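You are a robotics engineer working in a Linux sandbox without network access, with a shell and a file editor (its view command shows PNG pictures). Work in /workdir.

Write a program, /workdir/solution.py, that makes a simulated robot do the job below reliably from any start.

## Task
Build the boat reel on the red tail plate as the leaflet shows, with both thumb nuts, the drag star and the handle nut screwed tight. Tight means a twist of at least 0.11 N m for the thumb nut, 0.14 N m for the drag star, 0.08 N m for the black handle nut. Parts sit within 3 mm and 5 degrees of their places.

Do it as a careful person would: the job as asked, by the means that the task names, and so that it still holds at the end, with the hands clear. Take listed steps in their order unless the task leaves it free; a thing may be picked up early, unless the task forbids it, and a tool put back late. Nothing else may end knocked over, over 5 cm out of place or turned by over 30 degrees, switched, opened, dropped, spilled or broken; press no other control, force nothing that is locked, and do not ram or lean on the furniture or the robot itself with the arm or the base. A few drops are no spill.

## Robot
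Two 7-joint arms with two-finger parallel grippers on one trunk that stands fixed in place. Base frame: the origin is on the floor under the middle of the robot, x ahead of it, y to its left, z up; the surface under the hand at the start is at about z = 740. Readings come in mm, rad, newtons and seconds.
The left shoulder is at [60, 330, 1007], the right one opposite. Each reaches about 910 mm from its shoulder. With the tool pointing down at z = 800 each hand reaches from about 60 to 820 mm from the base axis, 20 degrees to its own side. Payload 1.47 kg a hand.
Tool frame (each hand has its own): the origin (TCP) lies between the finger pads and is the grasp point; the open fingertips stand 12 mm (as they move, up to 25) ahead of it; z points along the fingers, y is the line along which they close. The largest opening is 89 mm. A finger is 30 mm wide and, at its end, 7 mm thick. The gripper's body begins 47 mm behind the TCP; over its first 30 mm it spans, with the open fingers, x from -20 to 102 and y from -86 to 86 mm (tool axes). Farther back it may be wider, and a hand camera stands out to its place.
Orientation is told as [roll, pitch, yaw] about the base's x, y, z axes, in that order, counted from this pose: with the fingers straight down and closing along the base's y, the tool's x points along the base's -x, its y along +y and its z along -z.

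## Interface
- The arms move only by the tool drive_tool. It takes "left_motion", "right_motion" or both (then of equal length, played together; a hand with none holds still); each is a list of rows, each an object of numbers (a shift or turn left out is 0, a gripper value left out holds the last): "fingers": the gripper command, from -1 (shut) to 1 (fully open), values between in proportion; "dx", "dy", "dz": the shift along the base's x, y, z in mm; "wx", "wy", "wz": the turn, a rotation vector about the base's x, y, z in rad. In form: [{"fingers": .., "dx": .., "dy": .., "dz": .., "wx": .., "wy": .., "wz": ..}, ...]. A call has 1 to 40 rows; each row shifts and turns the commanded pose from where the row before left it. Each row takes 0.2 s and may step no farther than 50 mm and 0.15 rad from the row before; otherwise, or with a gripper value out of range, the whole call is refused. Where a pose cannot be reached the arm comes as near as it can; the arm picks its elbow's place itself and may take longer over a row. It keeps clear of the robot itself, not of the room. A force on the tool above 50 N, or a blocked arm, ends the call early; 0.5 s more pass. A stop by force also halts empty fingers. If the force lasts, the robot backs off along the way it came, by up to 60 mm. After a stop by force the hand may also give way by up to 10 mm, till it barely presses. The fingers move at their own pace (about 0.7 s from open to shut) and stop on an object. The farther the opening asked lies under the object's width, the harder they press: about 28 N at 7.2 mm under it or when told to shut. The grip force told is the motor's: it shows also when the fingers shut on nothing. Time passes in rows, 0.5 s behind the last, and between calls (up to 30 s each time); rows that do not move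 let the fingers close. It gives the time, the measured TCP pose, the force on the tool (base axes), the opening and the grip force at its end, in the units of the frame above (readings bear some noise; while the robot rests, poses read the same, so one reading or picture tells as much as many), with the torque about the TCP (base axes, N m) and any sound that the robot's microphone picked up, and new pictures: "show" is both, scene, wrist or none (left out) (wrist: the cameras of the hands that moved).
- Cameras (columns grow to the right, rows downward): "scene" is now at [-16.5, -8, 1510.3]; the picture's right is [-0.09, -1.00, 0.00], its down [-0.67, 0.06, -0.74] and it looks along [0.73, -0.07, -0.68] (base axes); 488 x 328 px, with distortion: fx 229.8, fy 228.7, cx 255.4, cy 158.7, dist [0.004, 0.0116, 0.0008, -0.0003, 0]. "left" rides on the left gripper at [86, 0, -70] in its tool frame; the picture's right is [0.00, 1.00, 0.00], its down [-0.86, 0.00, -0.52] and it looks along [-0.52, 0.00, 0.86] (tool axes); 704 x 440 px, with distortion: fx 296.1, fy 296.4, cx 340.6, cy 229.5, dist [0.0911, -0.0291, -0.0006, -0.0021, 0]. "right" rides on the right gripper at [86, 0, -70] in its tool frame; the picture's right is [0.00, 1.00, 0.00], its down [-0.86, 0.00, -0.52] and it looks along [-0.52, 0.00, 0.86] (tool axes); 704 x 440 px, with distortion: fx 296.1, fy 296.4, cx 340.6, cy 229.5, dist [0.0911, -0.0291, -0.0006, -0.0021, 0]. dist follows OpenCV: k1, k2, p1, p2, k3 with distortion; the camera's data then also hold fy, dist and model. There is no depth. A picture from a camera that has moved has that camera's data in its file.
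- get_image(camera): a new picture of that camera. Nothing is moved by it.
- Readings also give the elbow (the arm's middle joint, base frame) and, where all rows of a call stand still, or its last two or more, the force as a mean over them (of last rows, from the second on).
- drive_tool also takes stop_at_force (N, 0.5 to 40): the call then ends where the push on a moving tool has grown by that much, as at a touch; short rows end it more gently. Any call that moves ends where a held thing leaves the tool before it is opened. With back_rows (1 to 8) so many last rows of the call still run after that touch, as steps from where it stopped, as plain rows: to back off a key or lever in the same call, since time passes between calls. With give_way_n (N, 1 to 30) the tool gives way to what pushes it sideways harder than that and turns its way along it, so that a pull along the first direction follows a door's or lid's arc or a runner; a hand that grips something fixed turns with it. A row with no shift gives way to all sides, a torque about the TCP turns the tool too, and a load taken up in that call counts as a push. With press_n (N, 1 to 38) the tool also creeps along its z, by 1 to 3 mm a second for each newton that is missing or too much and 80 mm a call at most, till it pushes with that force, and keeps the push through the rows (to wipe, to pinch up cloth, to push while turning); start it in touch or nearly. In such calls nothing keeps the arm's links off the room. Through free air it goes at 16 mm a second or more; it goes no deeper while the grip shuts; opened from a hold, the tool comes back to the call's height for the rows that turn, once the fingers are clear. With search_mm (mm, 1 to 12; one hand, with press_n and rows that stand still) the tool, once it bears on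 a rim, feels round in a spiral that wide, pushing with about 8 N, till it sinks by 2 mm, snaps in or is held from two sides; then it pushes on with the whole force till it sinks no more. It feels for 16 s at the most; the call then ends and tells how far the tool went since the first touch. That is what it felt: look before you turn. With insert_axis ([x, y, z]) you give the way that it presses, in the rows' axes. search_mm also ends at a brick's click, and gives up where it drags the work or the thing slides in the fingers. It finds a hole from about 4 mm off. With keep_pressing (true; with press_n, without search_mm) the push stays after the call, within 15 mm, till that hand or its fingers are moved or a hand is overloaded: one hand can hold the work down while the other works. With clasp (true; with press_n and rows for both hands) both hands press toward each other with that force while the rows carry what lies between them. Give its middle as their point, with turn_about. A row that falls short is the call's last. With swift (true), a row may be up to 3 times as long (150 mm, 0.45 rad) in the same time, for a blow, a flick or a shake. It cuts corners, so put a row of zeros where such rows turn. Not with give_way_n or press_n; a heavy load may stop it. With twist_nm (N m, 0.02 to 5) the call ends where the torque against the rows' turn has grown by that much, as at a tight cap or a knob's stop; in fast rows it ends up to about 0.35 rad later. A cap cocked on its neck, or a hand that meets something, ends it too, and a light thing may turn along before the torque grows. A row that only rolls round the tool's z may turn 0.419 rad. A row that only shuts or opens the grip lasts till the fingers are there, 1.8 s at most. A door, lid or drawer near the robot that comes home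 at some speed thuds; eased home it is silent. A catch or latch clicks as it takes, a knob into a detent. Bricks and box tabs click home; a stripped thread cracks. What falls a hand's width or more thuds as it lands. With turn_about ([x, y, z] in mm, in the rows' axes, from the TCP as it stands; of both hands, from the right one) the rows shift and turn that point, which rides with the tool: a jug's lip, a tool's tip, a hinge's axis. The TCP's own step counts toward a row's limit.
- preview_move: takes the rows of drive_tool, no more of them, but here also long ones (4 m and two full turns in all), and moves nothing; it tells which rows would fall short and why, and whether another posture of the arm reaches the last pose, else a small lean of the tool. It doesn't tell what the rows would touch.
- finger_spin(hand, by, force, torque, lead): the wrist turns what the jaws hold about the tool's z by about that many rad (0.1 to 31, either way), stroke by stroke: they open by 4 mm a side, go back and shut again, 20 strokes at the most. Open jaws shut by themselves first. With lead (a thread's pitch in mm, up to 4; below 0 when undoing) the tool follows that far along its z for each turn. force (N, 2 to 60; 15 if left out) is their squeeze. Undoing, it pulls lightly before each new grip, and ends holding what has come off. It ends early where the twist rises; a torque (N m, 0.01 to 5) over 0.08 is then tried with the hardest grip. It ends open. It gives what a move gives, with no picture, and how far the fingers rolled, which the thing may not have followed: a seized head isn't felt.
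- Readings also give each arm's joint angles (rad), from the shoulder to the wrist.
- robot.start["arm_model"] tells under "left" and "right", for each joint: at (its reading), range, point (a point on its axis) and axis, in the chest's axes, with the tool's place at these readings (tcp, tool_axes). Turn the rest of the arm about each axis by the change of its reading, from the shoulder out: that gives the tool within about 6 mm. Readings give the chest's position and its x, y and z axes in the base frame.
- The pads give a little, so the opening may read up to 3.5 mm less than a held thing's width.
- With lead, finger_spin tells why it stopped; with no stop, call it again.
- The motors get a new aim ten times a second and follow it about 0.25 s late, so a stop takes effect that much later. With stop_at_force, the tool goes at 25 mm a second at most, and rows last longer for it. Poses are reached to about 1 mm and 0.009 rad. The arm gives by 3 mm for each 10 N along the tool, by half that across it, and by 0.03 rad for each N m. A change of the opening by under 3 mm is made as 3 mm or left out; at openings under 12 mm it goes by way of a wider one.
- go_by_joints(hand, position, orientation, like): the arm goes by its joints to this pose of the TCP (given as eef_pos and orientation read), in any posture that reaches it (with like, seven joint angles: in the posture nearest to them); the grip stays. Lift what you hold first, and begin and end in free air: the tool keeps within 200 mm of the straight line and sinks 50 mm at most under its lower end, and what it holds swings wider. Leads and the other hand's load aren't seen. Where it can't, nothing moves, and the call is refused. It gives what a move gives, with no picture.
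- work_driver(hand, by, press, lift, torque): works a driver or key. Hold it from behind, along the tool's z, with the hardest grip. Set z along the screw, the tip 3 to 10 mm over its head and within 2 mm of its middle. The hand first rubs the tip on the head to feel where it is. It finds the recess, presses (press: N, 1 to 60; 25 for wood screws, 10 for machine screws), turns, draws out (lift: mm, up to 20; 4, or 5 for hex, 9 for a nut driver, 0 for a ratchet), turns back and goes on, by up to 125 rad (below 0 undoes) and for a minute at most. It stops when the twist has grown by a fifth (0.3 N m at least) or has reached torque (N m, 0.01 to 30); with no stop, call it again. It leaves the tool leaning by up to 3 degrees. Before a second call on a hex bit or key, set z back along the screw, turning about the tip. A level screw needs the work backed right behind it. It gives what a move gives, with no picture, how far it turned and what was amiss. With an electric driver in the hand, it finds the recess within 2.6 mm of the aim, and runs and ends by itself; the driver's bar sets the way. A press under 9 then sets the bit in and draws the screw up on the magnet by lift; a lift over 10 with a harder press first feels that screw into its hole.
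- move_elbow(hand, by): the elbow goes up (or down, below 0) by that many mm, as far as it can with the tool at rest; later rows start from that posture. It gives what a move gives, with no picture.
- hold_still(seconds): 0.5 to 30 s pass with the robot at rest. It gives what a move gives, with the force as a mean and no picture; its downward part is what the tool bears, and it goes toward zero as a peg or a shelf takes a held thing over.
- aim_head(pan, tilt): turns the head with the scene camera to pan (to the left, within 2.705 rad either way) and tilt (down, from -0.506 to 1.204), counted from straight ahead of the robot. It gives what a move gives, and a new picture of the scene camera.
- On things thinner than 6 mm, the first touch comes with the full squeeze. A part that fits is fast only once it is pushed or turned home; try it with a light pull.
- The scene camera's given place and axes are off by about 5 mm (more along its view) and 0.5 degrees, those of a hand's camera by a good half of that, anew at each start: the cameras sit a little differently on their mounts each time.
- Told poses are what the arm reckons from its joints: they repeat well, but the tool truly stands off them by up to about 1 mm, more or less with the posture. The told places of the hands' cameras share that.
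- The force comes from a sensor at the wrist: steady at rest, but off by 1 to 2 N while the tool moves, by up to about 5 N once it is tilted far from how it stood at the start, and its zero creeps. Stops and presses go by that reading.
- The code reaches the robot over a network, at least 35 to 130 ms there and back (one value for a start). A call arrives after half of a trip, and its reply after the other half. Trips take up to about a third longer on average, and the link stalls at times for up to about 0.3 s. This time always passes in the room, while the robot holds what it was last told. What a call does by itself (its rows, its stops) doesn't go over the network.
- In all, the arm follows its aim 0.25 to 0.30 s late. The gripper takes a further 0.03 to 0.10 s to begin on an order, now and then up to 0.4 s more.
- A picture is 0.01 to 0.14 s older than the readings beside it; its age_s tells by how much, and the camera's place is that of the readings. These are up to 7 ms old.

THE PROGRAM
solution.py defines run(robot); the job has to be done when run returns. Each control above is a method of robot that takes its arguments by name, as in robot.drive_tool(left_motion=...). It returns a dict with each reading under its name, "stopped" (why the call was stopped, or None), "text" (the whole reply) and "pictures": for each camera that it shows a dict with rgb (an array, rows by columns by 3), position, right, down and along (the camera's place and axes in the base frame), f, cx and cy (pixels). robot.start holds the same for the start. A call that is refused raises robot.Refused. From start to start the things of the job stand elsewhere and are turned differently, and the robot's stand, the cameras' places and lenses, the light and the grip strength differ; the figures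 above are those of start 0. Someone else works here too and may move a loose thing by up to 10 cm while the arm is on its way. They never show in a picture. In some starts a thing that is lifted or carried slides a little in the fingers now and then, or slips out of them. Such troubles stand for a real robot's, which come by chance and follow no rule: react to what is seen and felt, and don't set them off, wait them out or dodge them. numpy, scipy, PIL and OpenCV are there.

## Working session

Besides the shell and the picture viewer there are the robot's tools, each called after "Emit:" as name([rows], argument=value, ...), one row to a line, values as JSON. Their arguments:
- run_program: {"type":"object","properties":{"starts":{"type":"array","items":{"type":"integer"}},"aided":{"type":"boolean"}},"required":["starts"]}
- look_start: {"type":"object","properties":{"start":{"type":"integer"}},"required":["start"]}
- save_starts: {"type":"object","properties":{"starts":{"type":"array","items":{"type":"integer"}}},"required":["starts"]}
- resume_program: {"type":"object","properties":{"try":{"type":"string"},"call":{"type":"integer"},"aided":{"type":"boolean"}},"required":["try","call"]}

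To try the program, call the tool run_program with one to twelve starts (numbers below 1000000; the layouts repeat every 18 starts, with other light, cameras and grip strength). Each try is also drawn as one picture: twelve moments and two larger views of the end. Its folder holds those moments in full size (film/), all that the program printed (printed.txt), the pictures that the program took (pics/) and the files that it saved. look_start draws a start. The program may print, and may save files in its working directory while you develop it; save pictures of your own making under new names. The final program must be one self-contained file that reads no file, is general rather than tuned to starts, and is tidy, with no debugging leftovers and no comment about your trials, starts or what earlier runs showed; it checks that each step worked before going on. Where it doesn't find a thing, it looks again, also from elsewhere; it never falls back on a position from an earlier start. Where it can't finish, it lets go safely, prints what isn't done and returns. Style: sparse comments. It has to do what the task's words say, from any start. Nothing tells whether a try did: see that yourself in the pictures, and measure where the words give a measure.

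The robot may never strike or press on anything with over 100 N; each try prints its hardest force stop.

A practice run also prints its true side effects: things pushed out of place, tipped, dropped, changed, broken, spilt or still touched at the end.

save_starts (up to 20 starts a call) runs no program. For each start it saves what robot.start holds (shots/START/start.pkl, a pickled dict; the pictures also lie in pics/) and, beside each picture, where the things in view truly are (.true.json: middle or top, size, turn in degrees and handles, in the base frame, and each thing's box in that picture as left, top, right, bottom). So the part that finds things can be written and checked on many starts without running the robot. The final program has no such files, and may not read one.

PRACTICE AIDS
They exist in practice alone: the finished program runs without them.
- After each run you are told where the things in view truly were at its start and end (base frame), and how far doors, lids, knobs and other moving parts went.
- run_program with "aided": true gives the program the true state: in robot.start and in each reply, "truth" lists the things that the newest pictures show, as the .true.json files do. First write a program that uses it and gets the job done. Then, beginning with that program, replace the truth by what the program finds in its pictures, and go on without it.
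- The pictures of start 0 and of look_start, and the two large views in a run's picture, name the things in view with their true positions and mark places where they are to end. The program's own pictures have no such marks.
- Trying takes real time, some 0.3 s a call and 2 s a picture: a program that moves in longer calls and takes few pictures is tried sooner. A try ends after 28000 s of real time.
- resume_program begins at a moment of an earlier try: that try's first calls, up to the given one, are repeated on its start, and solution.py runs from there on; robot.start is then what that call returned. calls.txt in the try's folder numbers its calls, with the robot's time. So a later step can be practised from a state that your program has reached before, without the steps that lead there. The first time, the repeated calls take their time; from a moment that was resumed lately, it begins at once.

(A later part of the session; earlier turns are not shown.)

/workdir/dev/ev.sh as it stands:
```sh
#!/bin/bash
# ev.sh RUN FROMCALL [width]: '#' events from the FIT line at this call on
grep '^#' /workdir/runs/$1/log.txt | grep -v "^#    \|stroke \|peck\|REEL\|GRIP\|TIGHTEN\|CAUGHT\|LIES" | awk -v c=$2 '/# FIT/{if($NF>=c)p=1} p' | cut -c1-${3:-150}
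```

```bash
cd /workdir; echo 112; dev/ev.sh 030_start112 719 | head -40; echo 119; dev/ev.sh 030_start119 1080 | head -50; echo 124; dev/ev.sh 030_start124 189 | head -45; echo 121; dev/ev.sh 030_start121 42 | head -60
```

```text
112
# FIT drag star call 719
# INSPECT 1s drag star True [482.0 -96.1 744.5] t0 y-50 TRUE d[-4.0 2.1 -0.5] t0 y166 z740
# PLAN 0s drag star right  c0.8 [487 -92 764 ln0 sp413 ro-0.1] [644 -16 869 ln0 sp597 ro0.8] goal z845 t0 tipz 2.0
# PICK True
# INDUCED DROP drag star 5 mm before
# GO FAILED [644 -16 910 ln0 sp606 ro0.8] 0.41 0.72 0.15 1.09 -0.10 1.34 -0.69
# INSERT False h72.7
# HEIGHT None [644.9 -103.1 751.0] t22 y-163 TRUE d[0.1 3.1 2.0] t157 y127 z734
# INSPECT 2s drag star True [645.7 -101.0 750.2] t23 y128 TRUE d[-0.7 1.0 2.8] t157 y127 z734
# PLAN 4s drag star right PARK c3.9 [647 -110 776 ln11 sp570 ro-2.1] [465 11 766 ln12 sp506 ro-0.1] goal z742 t0 tipz 3.0
# PICK True
# INSPECT 1s drag star True [452.4 3.3 744.5] t0 y32
# PLAN 0s drag star right  c0.7 [448 -4 764 ln0 sp431 ro0.5] [639 -28 869 ln0 sp587 ro0.7] goal z845 t0 tipz 2.0
# PICK True
# BITES True w0.1 True
# INSERT True h3.3
# STROKES ('right', '225 deg', '[642 -21 867 ln0 sp592 ro1.7]')
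# HEIGHT None None
# SCREWED False None
# INSPECT 4s drag star False None
# INSPECT 5s drag star False [759.2 11.5 770.3] t57 y130 TRUE d[-121.2 -34.5 79.7] t180 y140 z846
# Traceback (most recent call last):
# EXTRA VIEWS
# END cpu 370
119
# FIT crank call 1080
# INSPECT 1s crank True [645.4 -393.8 768.7] t0 y0 TRUE d[-0.4 -1.2 0.3] t0 y0 z752
# PLAN 0s crank right  c-0.1 [657 -394 780 ln0 sp524 ro0.1] [591 -71 886 ln0 sp530 ro-0.5] goal z858 t0 tipz 3.0
# PICK True
# INDUCED DROP crank 15 mm before
# GO FAILED [591 -71 915 ln0 sp538 ro-0.5] 0.56 0.43 -0.16 1.59 0.07 1.13 0.39
# INSERT False h40.7
# INSPECT 4s crank False None
# INSPECT 1s crank True [459.3 -135.6 750.4] t81 y-139 TRUE d[-1.3 0.6 -0.4] t81 y-150 z737
# PLAN NONE
# INSPECT 1s crank True [459.0 -135.5 750.6] t80 y-139 TRUE d[-1.0 0.5 -0.6] t81 y-150 z737
# PLAN NONE
# INSPECT 1s crank True [459.3 -135.4 749.7] t84 y-139 TRUE d[-1.3 0.4 0.3] t81 y-150 z737
# PLAN NONE
# INSPECT 1s crank True [459.1 -135.4 750.1] t82 y-139 TRUE d[-1.1 0.4 -0.1] t81 y-150 z737
# PLAN NONE
# INSPECT 1s crank True [458.3 -135.8 750.8] t78 y-140 TRUE d[-0.3 0.8 -0.8] t81 y-150 z737
# PLAN NONE
# INSPECT 1s crank True [459.3 -135.6 751.1] t79 y-140 TRUE d[-1.3 0.6 -1.1] t81 y-150 z737
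# PLAN NONE
# INSPECT 1s crank True [459.0 -135.4 749.8] t83 y-140 TRUE d[-1.0 0.4 0.2] t81 y-150 z737
# PLAN NONE
# INSPECT 1s crank True [458.1 -135.7 750.7] t77 y-140 TRUE d[-0.1 0.7 -0.7] t81 y-150 z737
# PLAN NONE
# INSPECT 1s crank True [458.9 -134.9 750.6] t79 y-139 TRUE d[-0.9 -0.1 -0.6] t81 y-150 z737
# PLAN NONE
# INSPECT 1s crank True [458.4 -135.6 750.4] t82 y-139 TRUE d[-0.4 0.6 -0.4] t81 y-150 z737
# PLAN NONE
# INSPECT 1s crank True [459.1 -135.7 750.8] t80 y-139 TRUE d[-1.1 0.7 -0.8] t81 y-150 z737
# PLAN NONE
# INSPECT 1s crank True [458.6 -135.8 750.3] t82 y-139 TRUE d[-0.6 0.8 -0.3] t81 y-150 z737
# PLAN NONE
# INSPECT 1s crank False [459.5 -135.1 755.6] t62 y-140 TRUE d[-1.5 0.1 -5.6] t81 y-150 z737
# INSPECT 1s crank True [459.2 -135.2 749.7] t85 y-139 TRUE d[-1.2 0.2 0.3] t81 y-150 z737
# PLAN NONE
# Traceback (most recent call last):
# END cpu 273
124
# FIT drag washer call 189
# INSPECT 1s drag washer True [541.0 -39.5 759.3] t1 y-8 TRUE d[1.0 -0.5 0.7] t0 y0 z759
# PLAN 2s drag washer left  c1.4 [541 -39 782 ln1 sp525 ro-0.1] [590 77 848 ln0 sp518 ro-0.9] goal z824 t0 tipz -1.0
# PICK True
# INDUCED DROP drag washer 6 mm before
# GO FAILED [590 77 910 ln0 sp532 ro-0.9] 0.15 0.43 0.38 1.58 -0.17 1.15 -0.71
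# INSERT False h94.8
# HEIGHT None [459.7 -188.2 745.9] t2 y109 TRUE d[-5.7 -7.8 -4.9] t0 y-40 z740
# INSPECT 1s drag washer True [452.7 -195.4 741.4] t0 y153 TRUE d[1.3 -0.6 -0.4] t0 y-40 z740
# PLAN 2s drag washer right  c4.5 [453 -195 766 ln0 sp339 ro0.4] [590 77 850 ln0 sp599 ro0.7] goal z824 t0 tipz 1.0
# PICK False
# INSPECT 1s drag washer True [438.4 -175.9 741.5] t0 y77 TRUE d[1.6 -0.1 -0.5] t0 y-36 z740
# PLAN 2s drag washer left  c4.5 [438 -176 766 ln0 sp556 ro-0.6] [590 77 850 ln0 sp519 ro-0.9] goal z824 t0 tipz 1.0
# PICK False
# INSPECT 1s drag washer True [455.0 -174.7 741.4] t0 y-98 TRUE d[1.0 -0.3 -0.4] t0 y-36 z740
# PLAN 2s drag washer left  c4.6 [458 -174 766 ln0 sp566 ro1.2] [590 74 850 ln0 sp521 ro-0.9] goal z824 t0 tipz 1.0
# PICK False
# INSPECT 1s drag washer True [463.0 -199.8 741.4] t0 y-29 TRUE d[1.0 -0.2 -0.4] t0 y-40 z740
# PLAN 2s drag washer left  c4.8 [457 -206 766 ln0 sp591 ro-1.4] [596 71 850 ln0 sp527 ro-0.3] goal z824 t0 tipz 1.0
# PICK False
# INSPECT 1s drag washer True [453.7 -190.8 741.4] t0 y3 TRUE d[0.3 -0.2 -0.4] t0 y-40 z740
# PLAN 2s drag washer right  c5.5 [454 -191 766 ln0 sp342 ro1.6] [590 77 850 ln0 sp599 ro0.7] goal z824 t0 tipz 1.0
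# PICK False
# INSPECT 1s drag washer True [472.5 -183.4 741.4] t0 y84 TRUE d[1.5 0.4 -0.4] t0 y-36 z740
# PLAN 2s drag washer right  c4.8 [473 -183 766 ln0 sp362 ro1.1] [590 77 850 ln0 sp599 ro0.7] goal z824 t0 tipz 1.0
# PICK False
# INSPECT 1s drag washer True [466.3 -181.9 741.5] t0 y141 TRUE d[0.7 -0.1 -0.5] t0 y-36 z740
# PLAN 2s drag washer right  c5.4 [461 -180 766 ln0 sp352 ro-0.7] [587 72 850 ln0 sp593 ro0.4] goal z824 t0 tipz 1.0
# PICK False
# INSPECT 1s drag washer True [462.0 -195.3 741.5] t0 y29 TRUE d[1.0 0.3 -0.5] t0 y-36 z740
# PLAN 2s drag washer left  c5.8 [468 -195 766 ln0 sp589 ro-2.1] [590 83 850 ln0 sp516 ro-1.1] goal z824 t0 tipz 1.0
# PICK False
# INSPECT 1s drag washer True [461.8 -182.6 741.4] t0 y-52 TRUE d[0.2 0.6 -0.4] t0 y-36 z740
# PLAN 2s drag washer left  c5.5 [459 -188 766 ln0 sp578 ro-1.1] [593 72 850 ln0 sp524 ro-0.6] goal z824 t0 tipz 1.0
# PICK False
# INSPECT 1s drag washer True [477.0 -191.4 741.4] t0 y3 TRUE d[1.0 -0.6 -0.4] t0 y-38 z740
# PLAN 2s drag washer left  c6.1 [471 -191 766 ln0 sp587 ro0.8] [590 83 850 ln0 sp516 ro-1.1] goal z824 t0 tipz 1.0
# PICK False
# INSPECT 1s drag washer True [477.5 -186.9 741.4] t0 y-48 TRUE d[0.5 -0.1 -0.4] t0 y-38 z740
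# PLAN 2s drag washer left  c6.4 [472 -189 766 ln0 sp587 ro-1.9] [593 72 850 ln0 sp524 ro-0.6] goal z824 t0 tipz 1.0
# PICK False
# INSPECT 1s drag washer True [475.8 -181.3 741.4] t0 y89 TRUE d[1.2 0.3 -0.4] t0 y-36 z740
# PLAN 2s drag washer right  c6.5 [471 -178 766 ln0 sp362 ro2.2] [590 83 850 ln0 sp602 ro0.9] goal z824 t0 tipz 1.0
# PICK False
# INSPECT 1s drag washer True [467.3 -194.0 741.4] t0 y72 TRUE d[1.7 0.0 -0.4] t0 y-36 z740
121
# FIT foot call 42
# INSPECT 2s foot True [490.0 36.1 748.7] t89 y-168 TRUE d[-0.0 -1.1 -0.7] t90 y11 z740
# PLAN 6s foot right PARK c5.5 [490 39 774 ln37 sp583 ro0.8] [415 327 767 ln54 sp586 ro1.8] goal z743 t0 tipz 10.5
# PICK True
# INSPECT 2s foot True [393.3 382.3 749.3] t90 y-158 TRUE d[-0.3 -0.3 -1.3] t90 y20 z740
# PLAN 3s foot right  c10.0 [405 353 767 ln60 sp596 ro1.9] [590 -29 840 ln30 sp492 ro-1.6] goal z787 t0 tipz 33.0
# PICK True
# INDUCED DROP foot 57 mm before
# GO FAILED [590 -29 879 ln30 sp495 ro-1.6] 0.26 0.46 0.23 1.79 0.64 0.78 1.13
# INSERT False h68.2
# INSPECT 3s foot False [580.0 101.4 760.1] t90 y174 TRUE d[-0.0 -1.4 -0.1] t90 y140 z752
# INSPECT 2s foot True [580.0 100.0 760.2] t89 y-6 TRUE d[0.0 0.0 -0.2] t90 y140 z752
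# PLAN 5s foot left PARK c3.2 [583 125 782 ln47 sp482 ro-2.1] [420 -22 788 ln42 sp568 ro-0.5] goal z740 t0 tipz 30.5
# PICK True
# INSPECT 1s foot True [420.3 1.1 762.0] t0 y0 TRUE d[-0.3 -0.1 0.0] t0 y0 z740
# PLAN 0s foot left  c-0.1 [420 1 796 ln0 sp414 ro-0.8] [590 -12 823 ln0 sp558 ro-1.0] goal z767 t0 tipz 33.0
# PICK True
# GO FAILED [590 -11 881 ln0 sp568 ro-1.0] 0.41 0.46 0.25 1.68 -0.12 1.02 -0.87
# INSERT False h63.6
# INSPECT 6s foot False [508.7 36.4 754.2] t85 y164 TRUE d[0.3 -0.4 -0.2] t94 y-135 z739
# INSPECT 2s foot True [508.7 36.9 753.9] t85 y164 TRUE d[0.3 -0.9 0.1] t94 y-135 z739
# PLAN 12s foot left PARK c5.7 [505 37 777 ln26 sp475 ro-0.8] [369 -179 766 ln60 sp546 ro2.2] goal z741 t0 tipz 13.0
# PICK True
# REACH ['1.62 0.94 -0.36 1.54 -0.83 1.13 2.31']
# REACH ['1.65 0.92 -0.34 1.52 -0.81 1.19 2.29']
# REACH ['1.65 0.92 -0.34 1.52 -0.81 1.19 2.29']
# REACH []
# INSPECT 3s foot False [421.6 -157.2 748.3] t89 y-68 TRUE d[-0.6 -0.8 -0.3] t90 y-68 z740
# INSPECT 1s foot True [421.9 -157.6 748.4] t89 y-68 TRUE d[-0.9 -0.4 -0.4] t90 y-68 z740
# PLAN 1s foot right  c15.7 [445 -149 772 ln29 sp479 ro-0.0] [590 -35 849 ln60 sp482 ro2.1] goal z802 t0 tipz 35.5
# PICK True
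# INSERT True h31.7
# HEIGHT -1.6536525417942585 [590.9 -11.0 788.7] t0 y0 TRUE d[-1.9 -2.0 -0.7] t180 y0 z766
# FIT pillar call 138
# INSPECT 1s pillar True [466.0 107.9 761.9] t0 y142 TRUE d[-0.0 -0.9 0.1] t0 y-90 z740
# PLAN 3s pillar right  c0.2 [470 115 770 ln5 sp551 ro0.2] [638 -49 797 ln5 sp588 ro-0.4] goal z767 t0 tipz 5.5
# PICK True
# INSERT True h0.2
# HEIGHT -0.32504803690824247 [628.5 -48.6 788.6] t0 y-135 TRUE d[0.5 -0.4 -0.6] t0 y-149 z766
# FIT pillar call 152
# INSPECT 1s pillar True [493.9 -71.7 747.6] t90 y156 TRUE d[-0.9 -1.3 -1.6] t90 y66 z738
# PLAN 4s pillar left  c5.1 [488 -84 772 ln30 sp576 ro-0.9] [529 -62 802 ln60 sp518 ro2.2] goal z767 t0 tipz 23.0
# PICK True
# INSERT True h0.1
# HEIGHT -0.6395439666493985 [549.7 -50.7 788.6] t0 y-149 TRUE d[0.3 0.7 -0.6] t180 y173 z766
# FIT bridge plate call 188
# INSPECT 2s bridge plate True [661.8 265.3 794.8] t1 y1 TRUE d[0.2 -0.3 -0.8] t0 y0 z760
# PLAN 1s bridge plate left  c-0.5 [662 242 793 ln1 sp537 ro-0.9] [589 -73 844 ln0 sp595 ro-0.4] goal z811 t0 tipz 8.5
# PICK True
# INDUCED DROP bridge plate 4 mm before
# GO FAILED [589 -74 885 ln0 sp603 ro-0.4] 0.35 0.81 0.50 1.14 -0.37 1.28 -0.21
# INSERT False h54.7
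# HEIGHT None [582.0 -42.7 802.9] t159 y-177 TRUE d[17.0 -16.3 60.1] t21 y0 z807
# INSPECT 11s bridge plate False None
# INSPECT 5s bridge plate True [593.3 -41.6 872.2] t15 y12 TRUE d[-0.3 -0.4 -1.2] t16 y13 z821
# PLAN 1s bridge plate right  c-0.4 [598 -67 879 ln2 sp545 ro1.1] [588 -77 846 ln15 sp478 ro1.1] goal z811 t0 tipz 11.0
# PICK True
# INSERT False h46.6
# INSPECT 1s bridge plate True [390.5 1.0 774.9] t0 y38 TRUE d[-0.5 -0.0 -0.9] t0 y38 z740
# PLAN 1s bridge plate right  c-0.7 [405 -17 781 ln0 sp390 ro-0.1] [589 -73 851 ln0 sp520 ro-0.4] goal z811 t0 tipz 16.0
```

```bash
cd /workdir; L=runs/030_start112/log.txt; n=$(grep -n "STROKES" $L | tail -1 | cut -d: -f1); sed -n "$((n-22)),$((n+75))p" $L | grep -v "^# stroke" | sed -e "s/{'swift': True}//; s/drag_star//" | cut -c1-175 | awk 'NR<32 || /#|w0|w[1-4]/' | head -70
```

```text
750 1780.8    r[420.9 -16.6 820.3|0.282 -0.021 -1.832] F[-0.3 1.7 0.0] M[-0.24 -0.04 -0.07] w88.4 g0 
# INSPECT 1s drag star True [452.4 3.3 744.5] t0 y32
# PLAN 0s drag star right  c0.7 [448 -4 764 ln0 sp431 ro0.5] [639 -28 869 ln0 sp587 ro0.7] goal z845 t0 tipz 2.0
751 1783.7    r[448.2 -3.4 819.1|0.000 0.005 -1.964] F[-0.1 1.4 -0.2] M[-0.19 -0.04 0.00] w66.4 g0 
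752 1785.7   {'stop_at_force': 5} r[448.8 -2.8 785.8|0.002 0.003 -1.962] F[-0.6 1.4 -0.1] M[-0.20 -0.10 0.00] w66.4 g0 
753 1788.1   {'stop_at_force': 4} r[449.4 -2.5 764.7|0.002 0.005 -1.955] F[0.0 1.6 -0.4] M[-0.23 -0.02 0.02] w66.4 g0 
754 1789.6    r[449.3 -2.6 764.7|0.000 0.003 -1.955] F[0.0 1.5 -0.1] M[-0.21 -0.01 0.01] w53.9 g28 
755 1791.8    r[449.0 -2.6 799.9|0.000 0.005 -1.955] F[-0.4 1.2 -0.4] M[-0.18 -0.07 0.00] w53.9 g28 
# PICK True
756 1795.0    r[639.6 -27.9 911.7|-0.002 0.000 -1.988] F[-0.5 1.1 0.2] M[-0.14 -0.08 -0.01] w53.9 g28 
# GRIP moved 1.0 0.7 -0.0 0.0 0.0 0.1 e0.51 n149 [644.1 -20.2 891.5] t0 y30 TRUE d[-3.1 -5.8 0.5] t180 y-114 z887
# REEL [641.7 1.5 751.4] y-0.3 TRUE 641 0 y-1 z752
757 1796.0    r[638.3 -27.8 911.5|-0.002 0.000 -1.996] F[-0.3 0.9 -0.3] M[-0.13 -0.07 0.00] w53.9 g28 
758 1796.7    r[638.3 -28.9 910.4|-0.002 0.000 -1.996] F[-0.5 1.1 0.1] M[-0.15 -0.10 0.00] w53.9 g28 
759 1803.3   {'stop_at_force': 3.5} r[638.4 -27.7 874.8|-0.005 0.002 -1.995] F[-1.1 3.5 0.2] M[-0.11 0.02 0.02] w53.9 g28 
# peck h4.7 at -0.3 0.7 F -1.1 3.5 0.2 
760 1806.7   {'swift': False} r[635.0 -19.6 873.4|0.000 0.005 2.684] F[1.2 -1.1 0.1] M[-0.22 -0.13 0.00] w53.9 g28 
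# BITES True w0.1 True
# INSERT True h3.3
761 1807.7    r[634.0 -17.5 873.5|0.002 -0.001 2.684] F[0.1 1.5 -0.1] M[-0.22 0.00 0.01] w63.6 g0 
762 1809.7    r[633.8 -17.9 915.0|0.002 -0.001 2.684] F[-0.2 1.4 -0.2] M[-0.19 -0.04 0.01] w63.6 g0 
# STROKES ('right', '225 deg', '[642 -21 867 ln0 sp592 ro1.7]')
763 1812.5    r[641.7 -21.1 908.5|0.004 0.000 -1.084] F[-0.4 1.2 0.0] M[-0.16 -0.06 0.00] w63.6 g0 
# LIES drag star [([637.0, -21.0, 850.0], 180)]
# REEL [640.1 1.4 751.4] y-0.3 TRUE 641 0 y-1 z752
764 1817.4   {'stop_at_force': 4} r[639.7 -21.4 865.7|0.001 0.000 -1.085] F[-0.4 1.4 -0.1] M[-0.21 -0.08 0.00] w63.6 g0 
765 1819.2    r[639.5 -21.7 866.0|0.001 0.000 -1.085] F[-0.5 1.3 -0.2] M[-0.20 -0.06 0.00] w53.9 g28 
766 1822.8   {'swift': True, 'twist_nm': 0.16} r[640.4 -22.6 865.9|0.000 0.004 1.433] F[-0.5 -1.7 0.4] M[-0.17 -0.04 0.00] w53.9 g28 
767 1823.8    r[640.0 -21.3 866.1|0.000 0.004 1.433] F[-0.1 1.5 0.1] M[-0.21 -0.02 0.01] w62.5 g0 
768 1827.0    r[639.6 -21.7 867.0|0.005 -0.002 -1.079] F[-0.2 1.2 0.1] M[-0.17 -0.04 0.00] w62.5 g0 
769 1828.5    r[639.5 -21.8 867.2|0.005 -0.002 -1.080] F[-0.2 1.1 -0.1] M[-0.16 -0.04 0.00] w53.7 g28 
```

```bash
cd /workdir; L=runs/030_start124/log.txt; n=$(grep -n "INDUCED DROP drag" $L | tail -1 | cut -d: -f1); sed -n "$((n+8)),$((n+60))p" $L | sed -e "s/{'swift': True}//; s/drag_washer//" | grep -v "w88\|LIES" | cut -c1-215; grep -n "50 N\|stops so" $L | cut -c1-330 | head -3
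```

```text
# HEIGHT None [459.7 -188.2 745.9] t2 y109 TRUE d[-5.7 -7.8 -4.9] t0 y-40 z740
# INSPECT 1s drag washer True [452.7 -195.4 741.4] t0 y153 TRUE d[1.3 -0.6 -0.4] t0 y-40 z740
# PLAN 2s drag washer right  c4.5 [453 -195 766 ln0 sp339 ro0.4] [590 77 850 ln0 sp599 ro0.7] goal z824 t0 tipz 1.0
207 636.0    r[452.5 -195.6 820.3|0.002 -0.002 -2.442] F[0.1 -0.4 0.5] M[0.02 0.02 0.01] w38.8 g0 
208 638.1   {'stop_at_force': 5} r[452.4 -195.4 787.5|0.002 0.000 -2.442] F[0.5 -0.2 0.9] M[-0.01 0.07 0.01] w38.8 g0 
209 640.5   {'stop_at_force': 4} r[452.6 -196.5 765.6|0.002 -0.002 -2.442] F[-0.1 -0.1 0.5] M[-0.02 -0.02 0.01] w38.8 g0 
210 641.9    r[452.7 -195.7 767.1|0.002 -0.002 -2.442] F[-0.4 -0.7 4.2] M[0.02 0.08 0.01] w0.0 g19 
211 643.1    r[452.9 -195.8 766.9|0.000 0.000 -2.442] F[0.3 -1.1 4.2] M[0.08 0.07 0.00] w38.8 g0 
212 644.9    r[452.3 -195.9 820.6|0.002 0.000 -2.442] F[-0.2 -0.2 0.6] M[-0.01 -0.02 0.00] w38.8 g0 
# PICK False
# INSPECT 1s drag washer True [438.4 -175.9 741.5] t0 y77 TRUE d[1.6 -0.1 -0.5] t0 y-36 z740
# PLAN 2s drag washer left  c4.5 [438 -176 766 ln0 sp556 ro-0.6] [590 77 850 ln0 sp519 ro-0.9] goal z824 t0 tipz 1.0
216 658.4    l[438.4 -176.3 821.4|-0.003 0.000 1.597] F[-0.7 0.3 -0.4] M[-0.05 -0.09 -0.02] w39.3 g0 
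217 660.5   {'stop_at_force': 5} l[438.3 -176.5 788.5|-0.003 0.002 1.597] F[-0.7 0.3 -0.2] M[-0.05 -0.09 -0.01] w39.3 g0 
218 662.9   {'stop_at_force': 4} l[438.5 -176.2 765.1|-0.003 0.000 1.598] F[-0.4 0.0 -0.3] M[-0.01 -0.05 -0.01] w39.3 g0 
219 664.1    l[438.6 -176.6 766.8|0.005 0.004 1.597] F[-0.9 0.1 2.5] M[-0.01 -0.06 0.00] w0.0 g18 
220 665.3    l[438.5 -176.8 766.8|0.004 0.002 1.597] F[-1.1 0.0 2.3] M[0.01 -0.12 0.00] w38.8 g0 
221 667.1    l[438.1 -176.2 821.2|0.005 0.004 1.597] F[-0.5 0.3 -0.7] M[-0.05 -0.07 -0.02] w38.8 g0 
# PICK False
# INSPECT 1s drag washer True [455.0 -174.7 741.4] t0 y-98 TRUE d[1.0 -0.3 -0.4] t0 y-36 z740
# PLAN 2s drag washer left  c4.6 [458 -174 766 ln0 sp566 ro1.2] [590 74 850 ln0 sp521 ro-0.9] goal z824 t0 tipz 1.0
224 678.8    l[456.9 -174.1 821.3|0.003 -0.002 -2.852] F[-0.4 0.0 -0.3] M[0.00 -0.05 -0.01] w39.6 g0 
225 680.9   {'stop_at_force': 5} l[458.8 -174.2 788.2|0.002 -0.002 -2.852] F[-0.5 0.1 -0.3] M[-0.02 -0.06 -0.01] w39.3 g0 
226 683.3   {'stop_at_force': 4} l[458.8 -173.9 765.1|0.002 -0.002 -2.852] F[-0.8 0.0 -0.2] M[-0.01 -0.10 -0.01] w39.3 g0 
227 684.5    l[459.0 -174.3 766.9|0.003 0.000 -2.852] F[-0.4 0.5 2.5] M[-0.04 -0.05 -0.01] w0.0 g19 
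228 685.7    l[459.1 -174.5 766.8|-0.004 0.000 -2.852] F[-0.5 0.6 2.4] M[-0.08 -0.05 -0.03] w38.8 g0 
229 687.5    l[457.9 -173.9 820.9|-0.005 0.000 -2.854] F[-0.7 0.3 -0.5] M[-0.06 -0.09 -0.02] w38.8 g0 
# PICK False
# INSPECT 1s drag washer True [463.0 -199.8 741.4] t0 y-29 TRUE d[1.0 -0.2 -0.4] t0 y-40 z740
# PLAN 2s drag washer left  c4.8 [457 -206 766 ln0 sp591 ro-1.4] [596 71 850 ln0 sp527 ro-0.3] goal z824 t0 tipz 1.0
232 697.5    l[456.5 -206.5 820.7|0.000 -0.002 0.782] F[-0.9 0.1 -0.4] M[-0.02 -0.12 -0.01] w39.3 g0 
233 699.6   {'stop_at_force': 5} l[456.3 -206.7 788.4|0.000 -0.002 0.782] F[-0.7 0.3 -0.4] M[-0.04 -0.09 -0.01] w39.3 g0 
234 702.0   {'stop_at_force': 4} l[456.4 -206.8 765.6|-0.002 -0.001 0.791] F[-0.6 0.1 -0.3] M[-0.02 -0.07 -0.01] w39.3 g0 
235 703.2    l[456.1 -207.3 766.5|-0.002 -0.001 0.791] F[-0.4 -0.2 2.3] M[-0.03 -0.08 -0.01] w0.0 g19 
236 704.4    l[455.7 -207.0 766.3|-0.002 -0.003 0.791] F[0.2 -0.1 2.2] M[-0.01 -0.04 -0.02] w38.8 g0 
237 706.3    l[455.4 -207.2 820.3|-0.002 -0.001 0.791] F[-0.7 0.6 -0.8] M[-0.09 -0.09 -0.02] w38.8 g0 
# PICK False
480:310 884.2 drag_washer   r[467.5 -194.7 767.5|0.004 0.000 1.889] F[0.1 -0.5 4.7] M[-0.01 0.03 0.00] w26.4 g0 ['stops so far: 1, the hardest at 50 N', 'stopped in row 1 (right hand): the force on the tool passed its limit at 50 N (the readings are from after the stop); the commanded pose is now the measured one']
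481:311 886.4 drag_washer   r[467.5 -195.0 801.4|0.002 0.000 1.890] F[0.5 -0.6 1.2] M[0.05 0.09 -0.01] w26.4 g0 ['stops so far: 1, the hardest at 50 N']
483:312 890.8 drag_washer  {'swift': True} r[589.7 77.1 910.4|-0.005 0.000 -1.833] F[0.2 -0.3 1.1] M[-0.01 0.04 0.00] w26.4 g0 ['stops so far: 1, the hardest at 50 N']
```

```bash
cd /workdir; L=runs/030_start112/log.txt; n=$(grep -n "^769 " $L | cut -d: -f1); m=$(grep -n "# HEIGHT None None" $L | tail -1| cut -d: -f1);  sed -n "$n,$m p" $L | sed -e "s/{'swift': True}//; s/drag_star//" | grep -v "w62\|w63" | cut -c1-165 | tail -32; grep -h -B2 "# PICK True" runs/026*/log.txt | grep drag_washer | grep -o "w[0-9.]* g[0-9]*" | sort | uniq -c
```

```text
# stroke 3.77/3.77 0.28 0.16  639.7 -22.4 F 2.2 0.0 -0.3
801 1903.5    r[639.0 -22.9 867.2|-0.004 0.002 -1.070] F[-2.5 0.6 -0.1] M[-0.23 0.07 0.01] w53.2 g28 
802 1912.1   {'swift': False, 'twist_nm': 0.16} r[639.9 -21.8 867.3|-0.004 0.000 -3.054] F[0.2 2.0 0.2] M[-0.15 0.01 0.01] w53.2 g28 
803 1920.1   {'swift': False, 'twist_nm': 0.16} r[640.5 -23.1 868.0|-0.005 0.002 1.444] F[2.6 -0.2 -0.2] M[-0.19 -0.05 0.01] w53.2 g27 
# stroke 3.77/3.77 0.05 0.16  639.6 -22.6 F 2.6 -0.2 -0.2
806 1926.2    r[639.5 -23.0 867.0|-0.005 -0.002 -1.071] F[-3.0 -0.4 0.7] M[-0.27 0.09 0.00] w53.2 g27 
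807 1934.8   {'swift': False, 'twist_nm': 0.16} r[639.8 -21.9 867.3|-0.005 -0.004 -3.056] F[0.0 2.2 0.0] M[-0.19 0.02 0.01] w53.2 g27 
808 1942.8   {'swift': False, 'twist_nm': 0.16} r[640.5 -22.6 867.4|-0.004 -0.006 1.447] F[0.2 1.4 -0.1] M[-0.20 -0.04 0.00] w53.2 g28 
# stroke 3.77/3.77 0.05 0.16  639.5 -22.8 F 0.2 1.4 -0.1
811 1948.5    r[639.6 -23.3 867.2|-0.007 0.000 -1.068] F[-2.9 -0.5 1.1] M[-0.24 0.07 0.01] w53.2 g28 
812 1957.1   {'swift': False, 'twist_nm': 0.16} r[639.9 -22.1 867.2|0.000 -0.002 -3.058] F[0.9 4.2 0.3] M[-0.14 0.00 0.01] w53.2 g28 
813 1965.1   {'swift': False, 'twist_nm': 0.16} r[640.3 -22.8 867.2|-0.007 -0.002 1.435] F[3.3 1.5 -0.2] M[-0.21 -0.04 0.00] w53.2 g28 
# stroke 3.78/3.78 0.05 0.16  639.3 -23.0 F 3.3 1.5 -0.2
816 1970.8    r[639.0 -23.5 866.9|-0.007 0.000 -1.082] F[-2.8 -0.2 -0.1] M[-0.25 0.00 0.01] w52.8 g27 
817 1979.4   {'swift': False, 'twist_nm': 0.16} r[640.0 -22.3 867.5|-0.005 0.005 -3.066] F[-0.5 4.2 0.1] M[-0.21 0.05 0.00] w52.8 g27 
818 1987.4   {'swift': False, 'twist_nm': 0.16} r[640.6 -23.9 867.5|0.000 0.003 1.430] F[2.5 0.2 -0.1] M[-0.18 -0.04 0.01] w52.8 g28 
# stroke 3.77/3.77 0.05 0.16  639.2 -23.2 F 2.5 0.2 -0.1
821 1993.1    r[638.9 -23.6 867.0|-0.007 -0.002 -1.086] F[-2.2 -0.3 -0.3] M[-0.21 0.09 0.01] w52.8 g28 
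822 2001.7   {'swift': False, 'twist_nm': 0.16} r[640.3 -22.6 867.4|-0.005 -0.004 -3.063] F[0.0 2.2 0.0] M[-0.15 0.03 0.01] w52.8 g28 
823 2009.7   {'swift': False, 'twist_nm': 0.16} r[640.9 -23.7 867.4|-0.002 0.002 1.428] F[3.2 0.1 0.2] M[-0.28 -0.02 0.01] w52.8 g28 
# stroke 3.77/3.76 0.05 0.16  639.1 -23.3 F 3.2 0.1 0.2
826 2015.4    r[638.9 -24.1 867.6|-0.007 0.000 -1.084] F[-3.0 -0.8 0.8] M[-0.19 0.06 0.00] w52.8 g28 
827 2024.0   {'swift': False, 'twist_nm': 0.16} r[640.2 -22.8 867.7|-0.003 -0.002 -3.061] F[-0.3 2.2 0.0] M[-0.10 0.01 0.00] w52.8 g27 
828 2032.0   {'swift': False, 'twist_nm': 0.16} r[640.8 -24.2 867.9|-0.003 0.000 1.429] F[2.6 0.3 0.1] M[-0.17 -0.02 0.00] w52.8 g28 
# stroke 3.77/3.76 0.05 0.16  639.0 -23.5 F 2.6 0.3 0.1
832 2040.7    r[641.1 -5.5 902.1|0.127 -0.285 -1.149] F[0.1 1.8 -0.1] M[-0.26 0.00 -0.07] w88.9 g0 
# LIES drag star [([638.0, -23.0, 850.0], 180)]
833 2044.4    r[539.9 -460.3 979.8|-0.002 0.005 3.138] F[0.2 1.3 -0.2] M[-0.18 0.02 0.00] w88.9 g0 
834 2047.9    l[659.7 16.6 916.1|0.662 -0.337 -2.955] F[0.3 -1.2 -0.1] M[0.14 -0.02 0.03] w88.9 g0 
835 2051.8    l[539.7 460.7 979.4|-0.003 0.000 3.140] F[0.2 -0.9 -0.1] M[0.15 -0.02 0.04] w88.9 g0 
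836 2054.6    r[618.7 -72.8 884.7|-0.393 -0.419 2.070] F[-0.5 1.3 -0.2] M[-0.14 -0.08 -0.06] w88.9 g0 
# HEIGHT None None
      2 w26.4 g28
      2 w26.5 g27
      2 w26.5 g28
      2 w26.6 g28
      2 w26.7 g28
      6 w26.8 g28
      2 w26.9 g21
      2 w27.0 g21
```

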